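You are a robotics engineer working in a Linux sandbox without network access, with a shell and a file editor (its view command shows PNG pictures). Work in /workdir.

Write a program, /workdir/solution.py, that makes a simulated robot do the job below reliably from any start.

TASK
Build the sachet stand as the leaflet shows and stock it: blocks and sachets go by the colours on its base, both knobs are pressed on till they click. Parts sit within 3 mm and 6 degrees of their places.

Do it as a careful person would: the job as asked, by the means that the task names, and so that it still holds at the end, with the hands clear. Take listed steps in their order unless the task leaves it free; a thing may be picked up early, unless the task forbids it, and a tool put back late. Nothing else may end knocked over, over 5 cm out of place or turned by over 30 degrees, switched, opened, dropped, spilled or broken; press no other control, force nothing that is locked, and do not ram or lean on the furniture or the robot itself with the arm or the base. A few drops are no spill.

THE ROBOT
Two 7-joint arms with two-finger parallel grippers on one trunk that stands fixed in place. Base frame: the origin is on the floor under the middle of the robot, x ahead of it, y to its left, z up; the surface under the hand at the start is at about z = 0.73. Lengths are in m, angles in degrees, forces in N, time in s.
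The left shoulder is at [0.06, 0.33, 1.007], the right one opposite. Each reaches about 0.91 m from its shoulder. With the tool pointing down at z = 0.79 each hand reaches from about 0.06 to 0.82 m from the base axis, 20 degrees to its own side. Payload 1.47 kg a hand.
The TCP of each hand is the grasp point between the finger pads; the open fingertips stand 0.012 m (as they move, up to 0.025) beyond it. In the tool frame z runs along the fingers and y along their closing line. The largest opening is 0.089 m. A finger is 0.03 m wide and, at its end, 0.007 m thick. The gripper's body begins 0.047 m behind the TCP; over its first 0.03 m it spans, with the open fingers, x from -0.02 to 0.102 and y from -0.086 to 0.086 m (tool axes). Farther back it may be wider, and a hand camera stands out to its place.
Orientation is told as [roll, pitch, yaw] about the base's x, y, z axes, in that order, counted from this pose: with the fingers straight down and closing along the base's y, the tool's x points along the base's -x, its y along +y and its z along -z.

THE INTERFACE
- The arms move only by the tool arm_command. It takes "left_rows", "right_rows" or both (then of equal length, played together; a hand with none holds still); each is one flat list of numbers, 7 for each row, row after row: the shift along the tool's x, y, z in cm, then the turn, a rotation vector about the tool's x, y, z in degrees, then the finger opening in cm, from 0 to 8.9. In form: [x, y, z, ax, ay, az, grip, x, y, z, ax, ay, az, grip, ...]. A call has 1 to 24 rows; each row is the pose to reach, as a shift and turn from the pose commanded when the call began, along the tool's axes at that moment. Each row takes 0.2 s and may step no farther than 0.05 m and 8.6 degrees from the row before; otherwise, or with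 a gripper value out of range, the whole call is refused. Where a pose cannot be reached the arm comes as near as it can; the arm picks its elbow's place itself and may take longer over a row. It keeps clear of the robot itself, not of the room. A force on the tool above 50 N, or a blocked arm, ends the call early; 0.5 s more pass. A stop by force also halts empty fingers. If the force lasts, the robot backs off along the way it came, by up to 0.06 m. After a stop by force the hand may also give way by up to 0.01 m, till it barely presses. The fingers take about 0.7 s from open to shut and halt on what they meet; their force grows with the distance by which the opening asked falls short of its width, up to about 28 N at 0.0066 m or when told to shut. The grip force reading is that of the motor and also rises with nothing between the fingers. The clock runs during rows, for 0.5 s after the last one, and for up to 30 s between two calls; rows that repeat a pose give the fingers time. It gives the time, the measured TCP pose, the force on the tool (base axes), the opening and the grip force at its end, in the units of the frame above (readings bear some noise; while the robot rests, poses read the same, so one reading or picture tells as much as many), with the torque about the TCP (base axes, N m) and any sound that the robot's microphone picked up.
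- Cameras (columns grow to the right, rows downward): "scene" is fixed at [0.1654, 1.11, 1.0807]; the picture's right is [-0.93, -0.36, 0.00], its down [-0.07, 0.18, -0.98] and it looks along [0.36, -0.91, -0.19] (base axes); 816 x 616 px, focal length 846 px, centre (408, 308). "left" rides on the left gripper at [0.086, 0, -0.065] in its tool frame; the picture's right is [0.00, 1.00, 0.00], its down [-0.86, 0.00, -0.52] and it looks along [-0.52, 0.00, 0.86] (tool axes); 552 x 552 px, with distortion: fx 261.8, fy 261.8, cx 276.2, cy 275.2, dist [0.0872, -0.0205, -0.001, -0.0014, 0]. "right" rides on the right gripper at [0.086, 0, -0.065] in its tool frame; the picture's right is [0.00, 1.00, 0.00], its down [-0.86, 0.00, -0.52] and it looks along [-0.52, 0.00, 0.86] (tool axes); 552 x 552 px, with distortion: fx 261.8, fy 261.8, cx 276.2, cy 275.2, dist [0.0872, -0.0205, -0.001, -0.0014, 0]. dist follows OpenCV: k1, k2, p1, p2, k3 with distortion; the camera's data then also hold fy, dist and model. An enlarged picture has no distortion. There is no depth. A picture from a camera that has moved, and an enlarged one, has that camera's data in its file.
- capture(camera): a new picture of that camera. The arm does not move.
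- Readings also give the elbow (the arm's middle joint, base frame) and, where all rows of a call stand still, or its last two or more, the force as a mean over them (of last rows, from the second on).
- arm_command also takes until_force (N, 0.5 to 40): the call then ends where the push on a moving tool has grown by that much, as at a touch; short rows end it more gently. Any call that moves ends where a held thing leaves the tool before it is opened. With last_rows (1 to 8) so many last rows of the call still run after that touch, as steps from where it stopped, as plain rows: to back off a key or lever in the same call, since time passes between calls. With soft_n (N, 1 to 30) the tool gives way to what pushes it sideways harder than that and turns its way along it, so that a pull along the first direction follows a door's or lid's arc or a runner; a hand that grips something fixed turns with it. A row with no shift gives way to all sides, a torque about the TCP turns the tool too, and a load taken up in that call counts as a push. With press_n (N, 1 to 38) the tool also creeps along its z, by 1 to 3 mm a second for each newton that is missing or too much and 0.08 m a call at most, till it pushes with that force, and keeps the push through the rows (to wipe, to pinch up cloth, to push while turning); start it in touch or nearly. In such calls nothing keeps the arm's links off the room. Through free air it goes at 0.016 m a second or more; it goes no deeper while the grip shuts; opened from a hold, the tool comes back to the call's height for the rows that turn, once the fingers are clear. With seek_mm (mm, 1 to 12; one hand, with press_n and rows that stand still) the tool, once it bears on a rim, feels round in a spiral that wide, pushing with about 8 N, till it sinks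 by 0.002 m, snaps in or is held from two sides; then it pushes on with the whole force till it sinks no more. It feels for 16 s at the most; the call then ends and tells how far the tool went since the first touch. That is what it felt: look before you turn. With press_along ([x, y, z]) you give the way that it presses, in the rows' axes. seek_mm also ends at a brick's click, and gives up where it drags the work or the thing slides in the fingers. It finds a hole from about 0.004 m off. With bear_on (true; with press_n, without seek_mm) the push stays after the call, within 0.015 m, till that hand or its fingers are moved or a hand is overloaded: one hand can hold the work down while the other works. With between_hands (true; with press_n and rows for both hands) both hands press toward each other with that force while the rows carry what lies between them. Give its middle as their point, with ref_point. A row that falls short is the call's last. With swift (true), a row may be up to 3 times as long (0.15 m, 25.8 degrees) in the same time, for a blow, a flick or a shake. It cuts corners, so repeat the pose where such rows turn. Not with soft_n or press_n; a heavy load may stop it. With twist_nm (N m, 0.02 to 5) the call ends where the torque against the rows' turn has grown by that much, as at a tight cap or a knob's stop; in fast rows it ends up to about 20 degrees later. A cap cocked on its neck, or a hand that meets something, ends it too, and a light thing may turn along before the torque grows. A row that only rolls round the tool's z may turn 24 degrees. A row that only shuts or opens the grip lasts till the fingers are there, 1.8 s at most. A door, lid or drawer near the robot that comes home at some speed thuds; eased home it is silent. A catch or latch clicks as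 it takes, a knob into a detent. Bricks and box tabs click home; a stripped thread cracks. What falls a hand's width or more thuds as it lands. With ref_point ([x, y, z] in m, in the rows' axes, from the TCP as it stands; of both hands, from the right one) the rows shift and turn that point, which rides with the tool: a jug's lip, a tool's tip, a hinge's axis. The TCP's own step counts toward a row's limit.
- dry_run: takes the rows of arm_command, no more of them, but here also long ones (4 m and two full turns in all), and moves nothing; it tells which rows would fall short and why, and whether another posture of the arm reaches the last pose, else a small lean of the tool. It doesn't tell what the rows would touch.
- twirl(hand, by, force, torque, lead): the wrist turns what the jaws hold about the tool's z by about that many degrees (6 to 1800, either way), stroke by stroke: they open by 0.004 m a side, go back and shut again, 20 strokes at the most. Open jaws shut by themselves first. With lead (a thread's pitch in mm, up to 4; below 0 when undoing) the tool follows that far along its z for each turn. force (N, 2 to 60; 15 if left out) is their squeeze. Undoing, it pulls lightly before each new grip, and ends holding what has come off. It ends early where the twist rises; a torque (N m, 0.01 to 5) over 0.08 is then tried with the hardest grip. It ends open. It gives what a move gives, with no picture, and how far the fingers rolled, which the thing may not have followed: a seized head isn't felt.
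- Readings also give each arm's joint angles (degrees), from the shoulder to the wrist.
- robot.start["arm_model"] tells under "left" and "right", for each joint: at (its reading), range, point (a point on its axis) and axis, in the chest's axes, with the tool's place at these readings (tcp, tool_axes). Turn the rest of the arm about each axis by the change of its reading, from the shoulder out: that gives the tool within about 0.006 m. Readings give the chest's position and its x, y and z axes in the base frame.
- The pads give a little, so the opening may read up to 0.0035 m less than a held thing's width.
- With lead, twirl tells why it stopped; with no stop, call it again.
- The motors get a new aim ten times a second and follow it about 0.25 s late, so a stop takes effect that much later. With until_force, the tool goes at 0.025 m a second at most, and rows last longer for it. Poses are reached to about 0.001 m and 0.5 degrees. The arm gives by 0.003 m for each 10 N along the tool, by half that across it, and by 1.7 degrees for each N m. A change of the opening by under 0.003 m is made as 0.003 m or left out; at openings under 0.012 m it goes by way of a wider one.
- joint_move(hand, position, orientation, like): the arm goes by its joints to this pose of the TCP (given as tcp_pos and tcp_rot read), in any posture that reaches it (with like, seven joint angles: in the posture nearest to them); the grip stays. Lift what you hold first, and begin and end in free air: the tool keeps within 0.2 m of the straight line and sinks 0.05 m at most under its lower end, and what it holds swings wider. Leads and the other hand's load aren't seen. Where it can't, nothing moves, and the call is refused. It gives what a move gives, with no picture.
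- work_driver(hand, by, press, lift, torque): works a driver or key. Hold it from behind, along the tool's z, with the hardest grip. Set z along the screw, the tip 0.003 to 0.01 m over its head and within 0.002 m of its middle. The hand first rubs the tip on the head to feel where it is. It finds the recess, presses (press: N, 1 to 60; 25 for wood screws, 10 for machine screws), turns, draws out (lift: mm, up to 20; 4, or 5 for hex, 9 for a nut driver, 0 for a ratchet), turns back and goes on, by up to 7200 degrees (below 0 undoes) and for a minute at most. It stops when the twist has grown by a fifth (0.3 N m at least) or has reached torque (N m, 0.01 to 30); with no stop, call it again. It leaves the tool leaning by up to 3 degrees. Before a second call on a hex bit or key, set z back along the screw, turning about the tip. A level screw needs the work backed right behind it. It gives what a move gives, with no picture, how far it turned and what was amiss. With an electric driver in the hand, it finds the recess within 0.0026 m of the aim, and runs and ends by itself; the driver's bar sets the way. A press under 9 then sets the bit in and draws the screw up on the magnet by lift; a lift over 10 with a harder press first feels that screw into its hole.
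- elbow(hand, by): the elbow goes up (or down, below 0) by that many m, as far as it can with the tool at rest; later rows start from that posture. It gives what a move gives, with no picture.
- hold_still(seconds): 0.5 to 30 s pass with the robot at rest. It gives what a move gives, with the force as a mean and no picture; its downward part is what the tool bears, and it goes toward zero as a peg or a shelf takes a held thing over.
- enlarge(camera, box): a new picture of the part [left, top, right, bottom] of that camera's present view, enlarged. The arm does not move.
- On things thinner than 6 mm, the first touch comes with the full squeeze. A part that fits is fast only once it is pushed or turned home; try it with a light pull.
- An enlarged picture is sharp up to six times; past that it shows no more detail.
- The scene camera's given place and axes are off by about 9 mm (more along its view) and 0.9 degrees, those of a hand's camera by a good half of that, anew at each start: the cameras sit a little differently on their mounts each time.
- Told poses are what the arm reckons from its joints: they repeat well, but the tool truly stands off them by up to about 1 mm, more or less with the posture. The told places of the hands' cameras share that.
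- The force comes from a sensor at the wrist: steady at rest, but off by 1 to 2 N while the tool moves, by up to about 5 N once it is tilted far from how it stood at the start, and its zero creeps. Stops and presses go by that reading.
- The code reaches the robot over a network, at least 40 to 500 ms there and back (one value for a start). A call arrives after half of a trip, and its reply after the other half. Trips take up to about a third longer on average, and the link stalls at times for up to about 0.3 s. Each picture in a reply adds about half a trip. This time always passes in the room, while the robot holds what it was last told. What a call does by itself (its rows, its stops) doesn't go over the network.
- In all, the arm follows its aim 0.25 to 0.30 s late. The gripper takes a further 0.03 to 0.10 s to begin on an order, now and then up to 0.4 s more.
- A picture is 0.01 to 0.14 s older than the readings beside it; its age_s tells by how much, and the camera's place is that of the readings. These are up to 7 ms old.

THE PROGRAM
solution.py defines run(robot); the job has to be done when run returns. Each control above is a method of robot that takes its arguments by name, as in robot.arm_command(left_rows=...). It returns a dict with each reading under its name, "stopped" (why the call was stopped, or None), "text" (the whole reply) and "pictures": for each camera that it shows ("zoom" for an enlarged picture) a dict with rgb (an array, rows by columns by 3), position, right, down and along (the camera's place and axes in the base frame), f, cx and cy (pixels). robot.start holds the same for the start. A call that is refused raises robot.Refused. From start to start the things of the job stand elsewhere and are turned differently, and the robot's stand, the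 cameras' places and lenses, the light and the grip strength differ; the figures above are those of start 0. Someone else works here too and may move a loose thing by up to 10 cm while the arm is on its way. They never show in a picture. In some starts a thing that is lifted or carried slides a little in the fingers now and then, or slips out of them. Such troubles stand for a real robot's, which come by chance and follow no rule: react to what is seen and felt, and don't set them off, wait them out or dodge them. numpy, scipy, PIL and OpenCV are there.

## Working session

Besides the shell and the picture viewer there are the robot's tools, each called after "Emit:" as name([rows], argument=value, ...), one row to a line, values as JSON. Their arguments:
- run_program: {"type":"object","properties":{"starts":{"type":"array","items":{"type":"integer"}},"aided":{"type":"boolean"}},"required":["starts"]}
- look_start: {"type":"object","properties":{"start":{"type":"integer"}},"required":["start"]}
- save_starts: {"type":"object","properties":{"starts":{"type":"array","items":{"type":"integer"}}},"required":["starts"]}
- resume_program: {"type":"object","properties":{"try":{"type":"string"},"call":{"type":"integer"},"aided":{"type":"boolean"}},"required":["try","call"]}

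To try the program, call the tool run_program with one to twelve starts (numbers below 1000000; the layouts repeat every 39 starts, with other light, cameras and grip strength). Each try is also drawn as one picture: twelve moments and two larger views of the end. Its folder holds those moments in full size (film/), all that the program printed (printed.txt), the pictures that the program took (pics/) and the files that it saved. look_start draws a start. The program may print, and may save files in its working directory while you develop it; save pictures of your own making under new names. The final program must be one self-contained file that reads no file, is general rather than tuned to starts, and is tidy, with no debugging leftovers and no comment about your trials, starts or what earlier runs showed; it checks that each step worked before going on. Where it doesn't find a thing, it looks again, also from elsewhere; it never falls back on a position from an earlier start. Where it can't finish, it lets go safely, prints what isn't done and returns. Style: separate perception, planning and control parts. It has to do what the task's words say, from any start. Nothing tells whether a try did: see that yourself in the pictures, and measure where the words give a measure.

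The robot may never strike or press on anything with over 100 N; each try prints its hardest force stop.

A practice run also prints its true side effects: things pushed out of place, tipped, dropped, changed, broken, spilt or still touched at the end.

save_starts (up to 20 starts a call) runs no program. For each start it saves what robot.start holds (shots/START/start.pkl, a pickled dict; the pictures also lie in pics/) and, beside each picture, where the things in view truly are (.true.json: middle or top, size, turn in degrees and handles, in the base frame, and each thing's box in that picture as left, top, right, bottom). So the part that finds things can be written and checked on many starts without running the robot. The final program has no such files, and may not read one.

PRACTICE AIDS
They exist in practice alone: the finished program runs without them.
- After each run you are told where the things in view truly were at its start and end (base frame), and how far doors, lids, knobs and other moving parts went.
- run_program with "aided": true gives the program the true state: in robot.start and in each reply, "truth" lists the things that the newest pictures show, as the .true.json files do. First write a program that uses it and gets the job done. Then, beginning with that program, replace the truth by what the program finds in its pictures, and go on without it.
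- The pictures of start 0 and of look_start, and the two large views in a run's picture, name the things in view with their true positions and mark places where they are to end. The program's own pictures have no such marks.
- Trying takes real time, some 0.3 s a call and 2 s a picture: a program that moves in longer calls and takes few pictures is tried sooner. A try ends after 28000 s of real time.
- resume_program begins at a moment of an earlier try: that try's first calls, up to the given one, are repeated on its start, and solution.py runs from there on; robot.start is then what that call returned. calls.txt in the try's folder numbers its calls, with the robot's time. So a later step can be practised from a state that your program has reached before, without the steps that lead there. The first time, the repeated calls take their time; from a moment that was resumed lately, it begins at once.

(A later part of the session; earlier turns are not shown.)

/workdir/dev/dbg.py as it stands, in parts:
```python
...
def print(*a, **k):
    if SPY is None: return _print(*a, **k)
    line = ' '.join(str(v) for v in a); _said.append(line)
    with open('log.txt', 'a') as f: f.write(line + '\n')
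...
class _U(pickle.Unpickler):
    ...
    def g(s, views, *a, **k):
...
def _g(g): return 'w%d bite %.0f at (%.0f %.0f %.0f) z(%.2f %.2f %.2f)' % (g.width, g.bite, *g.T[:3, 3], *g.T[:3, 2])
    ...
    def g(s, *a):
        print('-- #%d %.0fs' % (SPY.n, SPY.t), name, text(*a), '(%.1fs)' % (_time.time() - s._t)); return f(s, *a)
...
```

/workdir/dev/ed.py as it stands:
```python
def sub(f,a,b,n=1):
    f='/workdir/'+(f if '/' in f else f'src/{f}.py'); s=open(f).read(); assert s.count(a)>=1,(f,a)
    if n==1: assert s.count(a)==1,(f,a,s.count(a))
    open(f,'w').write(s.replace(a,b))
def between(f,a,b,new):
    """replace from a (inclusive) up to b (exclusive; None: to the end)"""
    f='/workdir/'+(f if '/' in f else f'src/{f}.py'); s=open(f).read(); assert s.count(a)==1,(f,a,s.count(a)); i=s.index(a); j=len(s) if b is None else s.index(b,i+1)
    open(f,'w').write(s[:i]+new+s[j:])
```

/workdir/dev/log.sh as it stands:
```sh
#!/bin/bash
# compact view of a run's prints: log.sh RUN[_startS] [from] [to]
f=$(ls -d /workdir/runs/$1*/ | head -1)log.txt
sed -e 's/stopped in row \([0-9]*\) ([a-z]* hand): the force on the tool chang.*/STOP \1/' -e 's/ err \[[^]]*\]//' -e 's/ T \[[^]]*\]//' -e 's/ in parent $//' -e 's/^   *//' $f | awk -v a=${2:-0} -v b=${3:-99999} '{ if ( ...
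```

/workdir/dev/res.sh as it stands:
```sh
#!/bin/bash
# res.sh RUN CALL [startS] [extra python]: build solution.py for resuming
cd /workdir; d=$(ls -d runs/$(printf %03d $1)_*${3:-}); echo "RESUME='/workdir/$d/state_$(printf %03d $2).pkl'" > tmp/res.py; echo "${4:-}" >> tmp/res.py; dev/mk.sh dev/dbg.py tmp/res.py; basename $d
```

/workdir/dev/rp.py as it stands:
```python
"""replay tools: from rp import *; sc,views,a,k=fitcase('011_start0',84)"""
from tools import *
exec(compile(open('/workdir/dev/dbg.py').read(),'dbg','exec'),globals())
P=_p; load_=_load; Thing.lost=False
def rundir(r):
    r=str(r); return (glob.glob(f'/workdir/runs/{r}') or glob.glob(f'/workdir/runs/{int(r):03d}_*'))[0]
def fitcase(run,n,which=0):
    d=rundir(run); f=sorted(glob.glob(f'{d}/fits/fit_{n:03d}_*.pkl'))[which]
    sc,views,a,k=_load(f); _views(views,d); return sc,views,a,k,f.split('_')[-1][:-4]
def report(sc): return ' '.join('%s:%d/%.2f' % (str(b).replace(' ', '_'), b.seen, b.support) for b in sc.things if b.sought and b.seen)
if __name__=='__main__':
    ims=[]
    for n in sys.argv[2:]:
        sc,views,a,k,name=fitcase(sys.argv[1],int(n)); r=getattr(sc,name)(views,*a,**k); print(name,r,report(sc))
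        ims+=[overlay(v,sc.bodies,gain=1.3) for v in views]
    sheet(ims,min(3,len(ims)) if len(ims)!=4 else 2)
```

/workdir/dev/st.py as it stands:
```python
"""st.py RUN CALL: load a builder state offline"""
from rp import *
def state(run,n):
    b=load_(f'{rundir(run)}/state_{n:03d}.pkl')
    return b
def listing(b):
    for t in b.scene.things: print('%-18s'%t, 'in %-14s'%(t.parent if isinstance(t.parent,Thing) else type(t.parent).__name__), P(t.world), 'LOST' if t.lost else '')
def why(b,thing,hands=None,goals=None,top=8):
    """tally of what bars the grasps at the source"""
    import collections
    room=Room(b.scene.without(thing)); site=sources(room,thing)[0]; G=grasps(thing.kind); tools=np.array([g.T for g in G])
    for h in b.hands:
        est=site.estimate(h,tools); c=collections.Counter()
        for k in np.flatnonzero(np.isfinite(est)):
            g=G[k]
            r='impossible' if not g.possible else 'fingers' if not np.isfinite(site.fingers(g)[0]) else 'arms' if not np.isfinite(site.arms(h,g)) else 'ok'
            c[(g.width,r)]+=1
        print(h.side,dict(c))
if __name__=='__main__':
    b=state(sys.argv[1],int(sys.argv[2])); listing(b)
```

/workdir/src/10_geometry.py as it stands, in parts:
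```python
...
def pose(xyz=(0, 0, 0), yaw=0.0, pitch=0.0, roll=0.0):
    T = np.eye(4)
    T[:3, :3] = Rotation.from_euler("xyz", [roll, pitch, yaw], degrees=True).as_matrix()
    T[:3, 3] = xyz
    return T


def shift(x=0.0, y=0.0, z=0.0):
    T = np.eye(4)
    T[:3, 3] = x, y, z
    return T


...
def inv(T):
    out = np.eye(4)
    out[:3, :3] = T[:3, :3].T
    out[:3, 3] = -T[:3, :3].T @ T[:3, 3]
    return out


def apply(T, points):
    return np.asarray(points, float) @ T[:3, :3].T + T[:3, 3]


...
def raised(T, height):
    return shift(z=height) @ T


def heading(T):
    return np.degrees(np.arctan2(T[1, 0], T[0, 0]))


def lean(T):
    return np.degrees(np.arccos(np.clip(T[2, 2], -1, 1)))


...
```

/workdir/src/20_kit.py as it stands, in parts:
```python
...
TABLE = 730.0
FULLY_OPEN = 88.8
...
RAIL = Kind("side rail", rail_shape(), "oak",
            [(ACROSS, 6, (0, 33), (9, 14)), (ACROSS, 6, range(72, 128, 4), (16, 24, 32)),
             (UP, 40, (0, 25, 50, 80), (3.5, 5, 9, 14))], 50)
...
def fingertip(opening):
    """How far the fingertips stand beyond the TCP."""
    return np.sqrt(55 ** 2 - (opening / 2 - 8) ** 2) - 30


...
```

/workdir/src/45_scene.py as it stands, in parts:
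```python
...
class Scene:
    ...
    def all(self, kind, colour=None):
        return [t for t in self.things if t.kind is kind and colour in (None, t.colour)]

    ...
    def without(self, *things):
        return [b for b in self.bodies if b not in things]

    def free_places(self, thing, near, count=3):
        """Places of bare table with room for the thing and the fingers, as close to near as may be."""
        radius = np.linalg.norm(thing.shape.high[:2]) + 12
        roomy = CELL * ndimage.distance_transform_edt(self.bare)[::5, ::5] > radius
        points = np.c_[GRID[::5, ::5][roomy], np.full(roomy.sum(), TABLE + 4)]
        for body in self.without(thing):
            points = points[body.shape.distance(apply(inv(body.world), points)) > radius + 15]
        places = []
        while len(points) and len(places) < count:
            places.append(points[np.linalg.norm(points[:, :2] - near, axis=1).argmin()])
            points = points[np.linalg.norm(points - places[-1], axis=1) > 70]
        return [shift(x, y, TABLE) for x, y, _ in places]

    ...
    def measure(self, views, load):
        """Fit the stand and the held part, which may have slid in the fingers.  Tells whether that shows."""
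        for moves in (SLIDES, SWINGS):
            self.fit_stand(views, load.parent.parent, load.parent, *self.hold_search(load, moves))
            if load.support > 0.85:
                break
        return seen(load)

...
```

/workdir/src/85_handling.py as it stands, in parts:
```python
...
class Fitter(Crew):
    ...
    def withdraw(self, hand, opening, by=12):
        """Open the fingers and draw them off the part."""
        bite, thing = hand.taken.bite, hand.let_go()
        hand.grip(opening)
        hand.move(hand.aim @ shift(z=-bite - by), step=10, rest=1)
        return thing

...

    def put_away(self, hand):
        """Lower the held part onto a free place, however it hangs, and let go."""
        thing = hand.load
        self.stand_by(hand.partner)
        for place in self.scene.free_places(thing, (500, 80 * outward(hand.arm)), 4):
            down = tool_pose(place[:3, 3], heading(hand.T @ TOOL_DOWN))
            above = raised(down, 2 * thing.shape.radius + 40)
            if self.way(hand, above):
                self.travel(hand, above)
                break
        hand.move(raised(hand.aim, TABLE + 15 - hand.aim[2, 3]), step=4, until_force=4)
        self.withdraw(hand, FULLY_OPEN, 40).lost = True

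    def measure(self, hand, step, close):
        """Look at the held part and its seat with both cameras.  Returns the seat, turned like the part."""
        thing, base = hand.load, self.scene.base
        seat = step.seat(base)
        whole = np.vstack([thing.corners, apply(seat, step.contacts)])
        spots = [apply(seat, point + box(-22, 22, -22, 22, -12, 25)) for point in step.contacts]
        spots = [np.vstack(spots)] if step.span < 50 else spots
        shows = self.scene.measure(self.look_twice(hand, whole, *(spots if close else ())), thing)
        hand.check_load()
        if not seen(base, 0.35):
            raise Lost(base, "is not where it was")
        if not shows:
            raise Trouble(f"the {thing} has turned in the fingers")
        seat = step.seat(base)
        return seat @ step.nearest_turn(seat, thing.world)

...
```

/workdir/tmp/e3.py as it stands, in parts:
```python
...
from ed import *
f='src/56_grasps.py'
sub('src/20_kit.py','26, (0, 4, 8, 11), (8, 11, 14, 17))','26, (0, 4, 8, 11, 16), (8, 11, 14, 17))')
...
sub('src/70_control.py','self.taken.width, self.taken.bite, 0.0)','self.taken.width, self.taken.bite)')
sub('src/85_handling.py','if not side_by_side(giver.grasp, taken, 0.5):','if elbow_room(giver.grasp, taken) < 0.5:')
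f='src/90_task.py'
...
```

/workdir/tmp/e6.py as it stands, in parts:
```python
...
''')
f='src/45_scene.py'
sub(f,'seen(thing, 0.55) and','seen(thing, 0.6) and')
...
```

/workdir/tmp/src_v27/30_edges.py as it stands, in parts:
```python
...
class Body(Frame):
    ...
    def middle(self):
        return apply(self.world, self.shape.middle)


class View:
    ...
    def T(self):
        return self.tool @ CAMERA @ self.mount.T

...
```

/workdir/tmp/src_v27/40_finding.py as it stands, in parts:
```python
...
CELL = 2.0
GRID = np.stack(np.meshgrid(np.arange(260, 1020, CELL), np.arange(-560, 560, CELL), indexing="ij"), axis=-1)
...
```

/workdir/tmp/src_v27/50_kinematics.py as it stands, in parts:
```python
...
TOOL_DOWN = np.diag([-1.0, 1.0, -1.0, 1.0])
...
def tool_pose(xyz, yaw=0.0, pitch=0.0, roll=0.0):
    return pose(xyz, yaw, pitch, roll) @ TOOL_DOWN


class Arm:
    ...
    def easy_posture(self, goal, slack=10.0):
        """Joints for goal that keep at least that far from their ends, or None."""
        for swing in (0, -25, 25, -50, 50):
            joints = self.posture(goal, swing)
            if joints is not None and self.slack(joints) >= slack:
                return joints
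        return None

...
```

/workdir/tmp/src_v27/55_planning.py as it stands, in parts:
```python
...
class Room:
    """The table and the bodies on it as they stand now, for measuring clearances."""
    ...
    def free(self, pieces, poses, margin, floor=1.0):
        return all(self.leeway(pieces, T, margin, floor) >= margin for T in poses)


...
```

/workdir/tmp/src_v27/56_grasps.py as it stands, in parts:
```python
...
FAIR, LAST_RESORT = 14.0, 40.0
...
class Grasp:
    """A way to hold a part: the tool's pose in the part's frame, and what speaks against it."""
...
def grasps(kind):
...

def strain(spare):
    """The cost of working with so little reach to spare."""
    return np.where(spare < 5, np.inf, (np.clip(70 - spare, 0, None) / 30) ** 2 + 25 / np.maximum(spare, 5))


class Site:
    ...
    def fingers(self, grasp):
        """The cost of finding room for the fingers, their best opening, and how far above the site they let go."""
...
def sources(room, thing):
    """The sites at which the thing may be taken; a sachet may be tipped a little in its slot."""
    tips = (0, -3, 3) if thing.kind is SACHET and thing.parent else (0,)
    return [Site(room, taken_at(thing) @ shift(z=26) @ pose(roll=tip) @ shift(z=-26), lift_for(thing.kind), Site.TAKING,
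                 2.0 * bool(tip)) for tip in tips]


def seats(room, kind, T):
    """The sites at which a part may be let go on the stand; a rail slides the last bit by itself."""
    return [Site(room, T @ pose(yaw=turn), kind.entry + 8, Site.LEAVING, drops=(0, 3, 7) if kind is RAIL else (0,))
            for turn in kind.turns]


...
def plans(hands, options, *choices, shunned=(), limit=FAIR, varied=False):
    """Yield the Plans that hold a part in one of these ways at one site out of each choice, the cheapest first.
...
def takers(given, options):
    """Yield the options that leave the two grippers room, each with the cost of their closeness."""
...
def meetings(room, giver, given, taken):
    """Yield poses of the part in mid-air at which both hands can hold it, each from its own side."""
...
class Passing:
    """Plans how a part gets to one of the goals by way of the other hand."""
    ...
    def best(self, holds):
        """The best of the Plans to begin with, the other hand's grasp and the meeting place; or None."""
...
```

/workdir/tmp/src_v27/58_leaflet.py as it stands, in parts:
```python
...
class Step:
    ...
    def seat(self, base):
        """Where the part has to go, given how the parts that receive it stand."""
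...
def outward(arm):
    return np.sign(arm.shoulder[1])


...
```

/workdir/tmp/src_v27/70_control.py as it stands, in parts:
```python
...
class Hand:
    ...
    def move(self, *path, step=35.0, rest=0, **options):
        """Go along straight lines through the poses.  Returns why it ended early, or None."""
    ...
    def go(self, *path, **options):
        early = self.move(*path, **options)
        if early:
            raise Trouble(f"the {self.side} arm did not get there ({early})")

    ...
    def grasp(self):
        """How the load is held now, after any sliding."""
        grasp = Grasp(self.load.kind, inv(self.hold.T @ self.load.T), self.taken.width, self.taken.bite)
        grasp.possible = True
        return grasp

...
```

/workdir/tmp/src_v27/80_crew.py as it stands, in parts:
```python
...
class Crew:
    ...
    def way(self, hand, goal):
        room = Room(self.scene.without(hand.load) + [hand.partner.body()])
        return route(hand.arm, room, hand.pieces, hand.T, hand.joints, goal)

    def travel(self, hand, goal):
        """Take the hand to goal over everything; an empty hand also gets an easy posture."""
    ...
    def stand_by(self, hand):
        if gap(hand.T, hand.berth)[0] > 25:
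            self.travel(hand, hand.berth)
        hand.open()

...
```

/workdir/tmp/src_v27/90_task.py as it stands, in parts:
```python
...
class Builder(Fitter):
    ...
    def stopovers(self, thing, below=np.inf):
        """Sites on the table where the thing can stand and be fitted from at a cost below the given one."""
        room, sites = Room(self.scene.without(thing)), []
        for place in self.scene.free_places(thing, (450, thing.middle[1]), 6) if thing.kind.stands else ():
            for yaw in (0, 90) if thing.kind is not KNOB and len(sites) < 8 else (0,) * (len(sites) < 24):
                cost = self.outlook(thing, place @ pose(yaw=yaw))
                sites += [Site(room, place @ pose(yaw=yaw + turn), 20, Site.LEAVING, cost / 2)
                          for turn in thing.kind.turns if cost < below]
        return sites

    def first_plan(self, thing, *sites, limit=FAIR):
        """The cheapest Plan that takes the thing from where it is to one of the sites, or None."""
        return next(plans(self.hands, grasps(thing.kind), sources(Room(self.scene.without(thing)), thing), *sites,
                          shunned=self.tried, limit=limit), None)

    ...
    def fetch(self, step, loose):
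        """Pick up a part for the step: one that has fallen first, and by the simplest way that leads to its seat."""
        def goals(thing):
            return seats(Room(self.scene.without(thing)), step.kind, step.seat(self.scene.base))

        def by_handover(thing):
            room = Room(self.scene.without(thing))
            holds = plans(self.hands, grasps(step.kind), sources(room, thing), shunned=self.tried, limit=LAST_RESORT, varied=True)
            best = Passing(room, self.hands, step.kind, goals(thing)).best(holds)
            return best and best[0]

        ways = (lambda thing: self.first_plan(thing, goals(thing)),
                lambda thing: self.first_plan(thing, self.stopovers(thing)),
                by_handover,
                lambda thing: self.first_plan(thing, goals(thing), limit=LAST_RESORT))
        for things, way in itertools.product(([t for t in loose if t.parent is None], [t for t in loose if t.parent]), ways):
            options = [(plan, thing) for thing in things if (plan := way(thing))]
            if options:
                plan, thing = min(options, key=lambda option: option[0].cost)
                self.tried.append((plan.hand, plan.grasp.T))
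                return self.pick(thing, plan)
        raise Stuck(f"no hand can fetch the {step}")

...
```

```bash
cd /workdir && cat > tmp/e.py <<'E'
from ed import *
sub('56_grasps','''def strain(spare):''','''def skewed(grasp, angle):
    """The grasp tipped about one fingertip, so that the other reaches deeper."""
    tip = shift(0, -np.copysign(grasp.width / 2, angle), fingertip(grasp.width))
    return Grasp(grasp.kind, grasp.T @ tip @ pose(roll=angle) @ inv(tip), grasp.width, grasp.bite, grasp.cost + abs(angle) / 10)


def makeshift_grasps(kind):
    """All grasps, and some that take a leaning part askew."""
    return grasps(kind) + [skewed(g, angle) for g in grasps(kind) if g.width > 10 and g.bite < 10 for angle in (-20, -10, 10, 20)]


def strain(spare):''')
sub('90_task','''        ways = (lambda thing: self.first_plan(thing, goals(thing)),
                lambda thing: self.first_plan(thing, self.stopovers(thing)),
                by_handover,
                lambda thing: self.first_plan(thing, goals(thing), limit=LAST_RESORT))''','''        ways = (lambda thing: self.first_plan(thing, goals(thing)),
                lambda thing: self.first_plan(thing, self.stopovers(thing)),
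                by_handover,
                lambda thing: self.first_plan(thing, goals(thing), limit=LAST_RESORT),
                lambda thing: self.first_plan(thing, limit=LAST_RESORT, options=makeshift_grasps))''')
sub('90_task','''limit=FAIR):
        """The cheapest Plan that takes the thing from where it is to one of the sites, or None."""
        return next(plans(self.hands, grasps(thing.kind),''','''limit=FAIR, options=grasps):
        """The cheapest Plan that takes the thing from where it is to one of the sites, or None."""
        return next(plans(self.hands, options(thing.kind),''')
E
./py tmp/e.py; cat > tmp/a.py <<'E'
from st import *
b=state('027_start12',430); th=[t for t in b.scene.things if t.kind is RAIL and t.parent is None][0]
print(P(th.world)); t=time.time()
p=b.first_plan(th,limit=LAST_RESORT,options=makeshift_grasps)
print(time.time()-t, p and (p.hand.side,_g(p.grasp),p.cost,p.sites[0].fingers(p.grasp),lean(p.sites[0].T@p.grasp.T)))
step=[s for s in b.steps if not s.done][0]; room=Room(b.scene.without(th)); goals=seats(room,RAIL,step.seat(b.scene.base))
t=time.time(); r=Passing(room,b.hands,RAIL,goals).best([p]); print(time.time()-t,r and _g(r[1]))
E
./py tmp/a.py
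```

```text
(622.5 222.4 747.0 | 72.2 -2.0 -2.6)Traceback (most recent call last):
  File "/workdir/tmp/a.py", line 5, in <module>
    print(time.time()-t, p and (p.hand.side,_g(p.grasp),p.cost,p.sites[0].fingers(p.grasp),lean(p.sites[0].T@p.grasp.T)))
                                            ^^
NameError: name '_g' is not defined
```

```bash
cd /workdir && sed -i 's/^P=_p; load_=_load;/P=_p; G_=_g; load_=_load;/' dev/rp.py && sed -i 's/_g(/G_(/g' tmp/a.py && ./py tmp/a.py
```

```text
(622.5 222.4 747.0 | 72.2 -2.0 -2.6)
0.6481237411499023 ('left', 'w40 bite 4 at (50 19 24) z(0.00 -0.98 -0.17)', np.float64(8.047814865699845), (np.float64(1.7246789071329993), 58, 0), np.float64(172.21312327909965))
2.680589437484741 None
```

```bash
cd /workdir && cat > tmp/e.py <<'E'
from ed import *
sub('45_scene','''    def free_places(self, thing, near, count=3):
        """Places of bare table with room for the thing and the fingers, as close to near as may be."""
        radius = np.linalg.norm(thing.shape.high[:2]) + 12
''','''    def over_bare_table(self, points):
        cells = np.rint((points[:, :2] - GRID[0, 0]) / CELL).astype(int).clip(0, np.array(self.bare.shape) - 1)
        return self.bare[tuple(cells.T)].all()

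    def free_places(self, thing, radius, near, count):
        """Places of bare table with that much room for the thing, as close to near as may be."""
''')
sub('90_task','''        room, sites = Room(self.scene.without(thing)), []
        for place in self.scene.free_places(thing, (450, thing.middle[1]), 6) if''','''        room, sites, radius = Room(self.scene.without(thing)), [], np.linalg.norm(thing.shape.high[:2]) + 12
        for place in self.scene.free_places(thing, radius, (450, thing.middle[1]), 6) if''')
between('85_handling','    def put_away(self, hand):','    def measure(self, hand, step, close):','''    def put_away(self, hand):
        """Lower the held part onto a free place, however it hangs, and let go."""
        thing, room = hand.load, Room(self.scene.without(hand.load))
        corners = apply(inv(hand.T), thing.corners)
        self.stand_by(hand.partner)
        places = self.scene.free_places(thing, 45, (480, 120 * outward(hand.arm)), 14)
        for margin, place, turn in itertools.product((45, 15), places, range(0, 360, 45)):
            down = tool_pose((0, 0, 0), heading(hand.T @ TOOL_DOWN) + turn)
            low, high = apply(down, corners).min(0), apply(down, corners).max(0)
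            down = place @ shift(*-(low + high)[:2] / 2, 10 - low[2]) @ down
            if (self.scene.over_bare_table(apply(down, corners)) and room.free(hand.pieces, [down], margin)
                    and hand.arm.easy_posture(down) is not None and self.way(hand, raised(down, 40))):
                self.travel(hand, raised(down, 40))
                break
        hand.move(raised(hand.aim, TABLE + 5 - hand.aim[2, 3]), step=3, until_force=4)
        self.withdraw(hand, FULLY_OPEN, 40).lost = True

''')
E
./py tmp/e.py; cat src/50_kinematics.py | sed -n 1,114p | grep -n "def \|TOOL_DOWN"; dev/res.sh 27 430 start12 "LAST=12"
```

```text
5:TOOL_DOWN = np.diag([-1.0, 1.0, -1.0, 1.0])
9:def tool_pose(xyz, yaw=0.0, pitch=0.0, roll=0.0):
10:    return pose(xyz, yaw, pitch, roll) @ TOOL_DOWN
16:    def __init__(self, model, chest):
26:    def forward(self, joints):
39:    def step_to(self, joints, goal, rounds=12):
52:    def slack(self, joints):
56:    def spare_reach(self, goals):
62:    def forearm(self, goal):
68:    def pulled_in(self, goal, spare):
75:    def posture(self, goal, swing=0.0):
92:    def easy_posture(self, goal, slack=10.0):
100:    def follow(self, joints, path):
027_start12
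```

Emit:
resume_program(try="027_start12", call=430, aided=true)

```text
start 12: the program ran to its end; ended at 1000 s after 157 calls; force stops 0; side effects: none; picture: runs/028_start12/film.png
truly, at the start (base frame, m): stand base middle [0.622, -0.016, 0.738], turned -87.0 degrees; end board middle [0.527, 0.222, 0.816], turned 0.0 degrees; side rail middle [0.595, 0.298, 0.755], turned 0.0 degrees; end board middle [0.663, 0.222, 0.816], turned 0.0 degrees; side rail middle [0.595, 0.26, 0.755], turned 0.0 degrees; top bar middle [0.474, -0.015, 0.736], turned 112.0 degrees; drinks sign middle [0.595, 0.184, 0.758], turned 0.0 degrees; sachet block middle [0.739, -0.182, 0.748], turned -111.0 degrees; lime sachet middle [0.58, -0.285, 0.775], turned -90.0 degrees; lime sachet middle [0.682, -0.285, 0.775], turned -90.0 degrees; sachet block middle [0.463, -0.19, 0.748], turned 13.0 degrees; cherry sachet middle [0.509, -0.285, 0.775], turned -90.0 degrees; cherry sachet middle [0.611, -0.285, 0.775], turned -90.0 degrees; sachet block middle [0.619, -0.194, 0.748], turned 172.0 degrees; plum sachet middle [0.543, -0.285, 0.775], turned -90.0 degrees; plum sachet middle [0.645, -0.285, 0.775], turned -90.0 degrees
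truly, at the end (base frame, m): stand base middle [0.622, -0.016, 0.738], turned -87.0 degrees; end board middle [0.627, -0.121, 0.817], turned 3.0 degrees; side rail middle [0.781, 0.431, 0.733], turned 177.0 degrees; end board middle [0.617, 0.088, 0.817], turned 3.0 degrees; side rail middle [0.664, -0.014, 0.766], turned -87.0 degrees; top bar middle [0.474, -0.015, 0.736], turned 112.0 degrees; drinks sign middle [0.595, 0.181, 0.758], turned 0.0 degrees; sachet block middle [0.619, 0.05, 0.759], turned 3.0 degrees; lime sachet middle [0.62, 0.035, 0.786], turned -177.0 degrees; lime sachet middle [0.619, 0.062, 0.786], turned -177.0 degrees; sachet block middle [0.623, -0.016, 0.759], turned 3.0 degrees; cherry sachet middle [0.623, -0.003, 0.786], turned -177.0 degrees; cherry sachet middle [0.624, -0.031, 0.786], turned 3.0 degrees; sachet block middle [0.625, -0.083, 0.759], turned -177.0 degrees; plum sachet middle [0.626, -0.098, 0.786], turned -177.0 degrees; plum sachet middle [0.626, -0.07, 0.786], turned -177.0 degrees
<run_path>.Stuck: too long; END calls 587 sim 999.6 real 288 waiting 151 | fitted 0
```

```bash
cd /workdir && dev/log.sh 028 | cut -c1-200 | head -70
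```

```text
== #430 0s side rail left tilt 8 w40 bite 4 at (50 19 24) z(0.00 -0.98 -0.17) open 58 cost 8.0 sites 1 (0.7s)
fit_432_locate 0.1s side_rail:363/0.99 True
at (622.8 222.8 747.3 | 72.2 -2.0 -2.6)
fit_434_locate 0.1s side_rail:361/0.99 True
at (622.9 222.8 747.6 | 72.2 -2.0 -2.6)
#435 660s l [672.1 203.5 773.9] F [0.3, -0.3, -0.3] w 0.058  
#436 shut w 40.4 f 27.2 F [ 0.1  0.2 -0.4]
#437 665s l [672.4 203.  828.5] F [0.4, 0.1, -0.9] w 0.0404  
-- #437 665s put_away left (2.6s)
#441 685s l [731.2 434.7 757.4] F [0.2, 0.1, -0.4] w 0.04 STOP 20  
-- #443 688s search side rail from [780.78 430.28 736.59] (0.0s)
fit_463_recover 6.0s  True
truth [('side rail', [781.0, 432.0, 733.0], {'yaw': 177.0, 'tilt': 90, 'foot_top_z': [0.73, 0.736]})] middle [780.94 431.05 733.  ]
at (779.9 411.1 733.0 | -90.0 2.4 -2.4)
== #463 709s side rail left tilt 0 w40 bite 5 at (-50 -22 20) z(0.00 1.00 0.00) open 58 cost 5.7 sites 1 (22.4s)
fit_465_locate 0.0s side_rail:198/0.95 True
at (780.1 411.7 733.0 | -90.0 2.6 -2.6)
fit_467_locate 0.0s side_rail:177/0.83 True
at (779.8 411.6 733.0 | -90.0 2.6 -2.6)
#468 744s l [732.2 434.4 755.8] F [0.1, -0.1, -0.8] w 0.0576  
#469 shut w 40.0 f 28.1 F [ 0.2  0.  -1. ]
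#470 748s l [732.  434.7 809. ] F [0.2, 0.1, -1.5] w 0.04  
-- #470 748s put_away left (2.3s)
#472 756s l [730.6 434.3 755.7] F [-0.5, 0.0, -1.0] w 0.04 STOP 20  
-- #474 759s search side rail from [780.14 429.99 732.8 ] (0.0s)
fit_493_recover 5.8s  True
truth [('side rail', [780.0, 431.0, 733.0], {'yaw': 177.0, 'tilt': 90, 'foot_top_z': [0.73, 0.736]})] middle [780.   430.53 733.  ]
at (778.8 410.6 733.0 | -90.0 2.7 -2.7)
== #493 776s side rail left tilt 0 w40 bite 5 at (-50 -22 20) z(0.00 1.00 0.00) open 58 cost 6.8 sites 1 (22.6s)
fit_496_locate 0.0s side_rail:296/0.95 True
at (778.7 410.0 732.9 | -90.0 2.6 -2.7)
fit_498_locate 0.0s side_rail:292/0.91 True
at (778.8 410.4 732.8 | -90.0 2.7 -2.8)
#499 815s l [731.3 433.9 754.9] F [-0.1, -0.2, -0.9] w 0.0576  
#500 shut w 40.0 f 27.5 F [-0.2 -0.1 -0.6]
#501 820s l [731.  434.  809.3] F [-0.1, 0.0, -1.1] w 0.04  
-- #501 820s put_away left (2.2s)
#503 827s l [730.4 433.9 755.1] F [0.0, -0.1, -0.4] w 0.04 STOP 19  
-- #505 831s search side rail from [779.59 429.9  732.1 ] (0.0s)
fit_525_recover 5.9s  True
truth [('side rail', [779.0, 431.0, 733.0], {'yaw': 177.0, 'tilt': 90, 'foot_top_z': [0.73, 0.736]})] middle [778.91 430.05 733.  ]
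at (777.8 410.1 733.0 | -90.0 2.6 -2.6)
== #525 852s side rail left tilt 0 w40 bite 5 at (-50 -22 20) z(0.00 1.00 0.00) open 58 cost 7.0 sites 1 (24.3s)
fit_527_locate 0.0s side_rail:199/0.95 True
at (778.5 410.6 733.0 | -90.0 2.7 -2.7)
fit_529_locate 0.0s side_rail:179/0.84 True
at (778.4 410.6 732.9 | -90.0 2.7 -2.7)
#530 888s l [729.  433.8 755. ] F [0.0, 0.0, -1.1] w 0.058  
#531 shut w 40.0 f 27.8 F [ 0.  -0.2 -0.7]
#532 893s l [729.1 433.7 809.4] F [-0.2, 0.1, -1.4] w 0.04  
-- #532 893s put_away left (2.3s)
#534 901s l [730.6 434.3 754.9] F [-0.3, -0.2, -0.4] w 0.04 STOP 20  
-- #536 904s search side rail from [780.49 430.06 732.03] (0.0s)
fit_555_recover 6.5s  True
truth [('side rail', [781.0, 431.0, 733.0], {'yaw': 177.0, 'tilt': 90, 'foot_top_z': [0.73, 0.736]})] middle [780.69 430.08 733.  ]
at (779.6 410.1 733.0 | -90.0 2.5 -2.5)
== #555 922s side rail left tilt 0 w40 bite 5 at (-50 -22 20) z(0.00 1.00 0.00) open 58 cost 8.3 sites 1 (23.2s)
fit_558_locate 0.0s side_rail:298/0.89 True
at (779.6 409.8 732.8 | -90.0 2.5 -2.5)
fit_560_locate 0.1s side_rail:293/0.89 True
at (779.4 410.1 732.8 | -90.0 2.6 -2.6)
#561 962s l [732.1 433.9 755. ] F [0.1, 0.3, -0.9] w 0.058  
#562 shut w 40.0 f 27.5 F [ 0.2  0.2 -1. ]
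#563 966s l [731.6 432.9 809.3] F [0.0, 0.2, -1.4] w 0.04  
-- #563 966s put_away left (2.4s)
#565 974s l [731.9 433.6 755. ] F [0.0, 0.1, -1.1] w 0.04 STOP 20  
-- #567 978s search side rail from [780.8  430.02 731.99] (0.0s)
fit_587_recover 5.6s  True
truth [('side rail', [781.0, 431.0, 733.0], {'yaw': 177.0, 'tilt': 90, 'foot_top_z': [0.73, 0.736]})] middle [780.29 429.74 733.  ]
at (779.2 409.8 733.0 | -90.0 2.5 -2.5)
```

```bash
cd /workdir && cat > tmp/a.py <<'E'
from st import *
b=state('028_start12',463); th=[t for t in b.scene.things if t.kind is RAIL and t.parent is None][0]
step=[s for s in b.steps if not s.done][0]; room=Room(b.scene.without(th)); goals=seats(room,RAIL,step.seat(b.scene.base))
print(P(step.seat(b.scene.base)))
fin=list(itertools.islice(plans(b.hands,grasps(RAIL),goals,varied=True),200))
print(len(fin)); [print(p.hand.side,G_(p.grasp),round(p.cost,1)) for p in fin[:14]]
holds=list(itertools.islice(plans(b.hands,grasps(RAIL),sources(room,th),limit=LAST_RESORT,varied=True),150)); print(len(holds))
Pa=Passing(room,b.hands,RAIL,goals)
for h in holds[:30]:
    t=time.time(); tk=list(itertools.islice(takers(h.grasp,Pa.final[h.hand.partner]),150))
    ok=[g for g,c in tk if next(plans([h.hand.partner],[g],goals),None)]
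    mt=[g for g in ok if next(meetings(room,h.hand,h.grasp,g),None) is not None]
    print(h.hand.side,G_(h.grasp),round(h.cost,1),len(tk),len(ok),len(mt),'%.1f'%(time.time()-t))
E
./py tmp/a.py
```

```text
(665.3 -14.1 746.0 | -0.0 -0.0 92.8)
0
12
left w40 bite 5 at (-50 -22 20) z(0.00 1.00 0.00) 5.7 150 0 0 0.3
left w40 bite 5 at (-80 -22 20) z(0.00 1.00 0.00) 5.9 150 0 0 0.3
left w40 bite 5 at (-7 -25 20) z(0.26 0.97 0.00) 5.9 150 0 0 0.3
left w40 bite 4 at (-50 -23 20) z(0.00 1.00 0.00) 6.3 150 0 0 0.3
left w40 bite 4 at (-80 -23 20) z(0.00 1.00 0.00) 6.6 150 0 0 0.3
left w40 bite 5 at (-33 -25 20) z(0.26 0.97 0.00) 6.8 150 0 0 0.4
left w40 bite 5 at (19 -25 20) z(0.26 0.97 0.00) 7.6 150 0 0 0.3
left w40 bite 4 at (-25 -23 20) z(0.00 1.00 0.00) 8.2 150 0 0 0.4
left w40 bite 4 at (-7 -26 20) z(0.26 0.97 0.00) 9.8 150 0 0 0.3
left w40 bite 4 at (19 -26 20) z(0.26 0.97 0.00) 11.3 150 0 0 0.3
left w40 bite 5 at (45 -25 20) z(0.26 0.97 0.00) 12.5 150 0 0 0.3
left w40 bite 4 at (45 -26 20) z(0.26 0.97 0.00) 16.0 150 0 0 0.3
```

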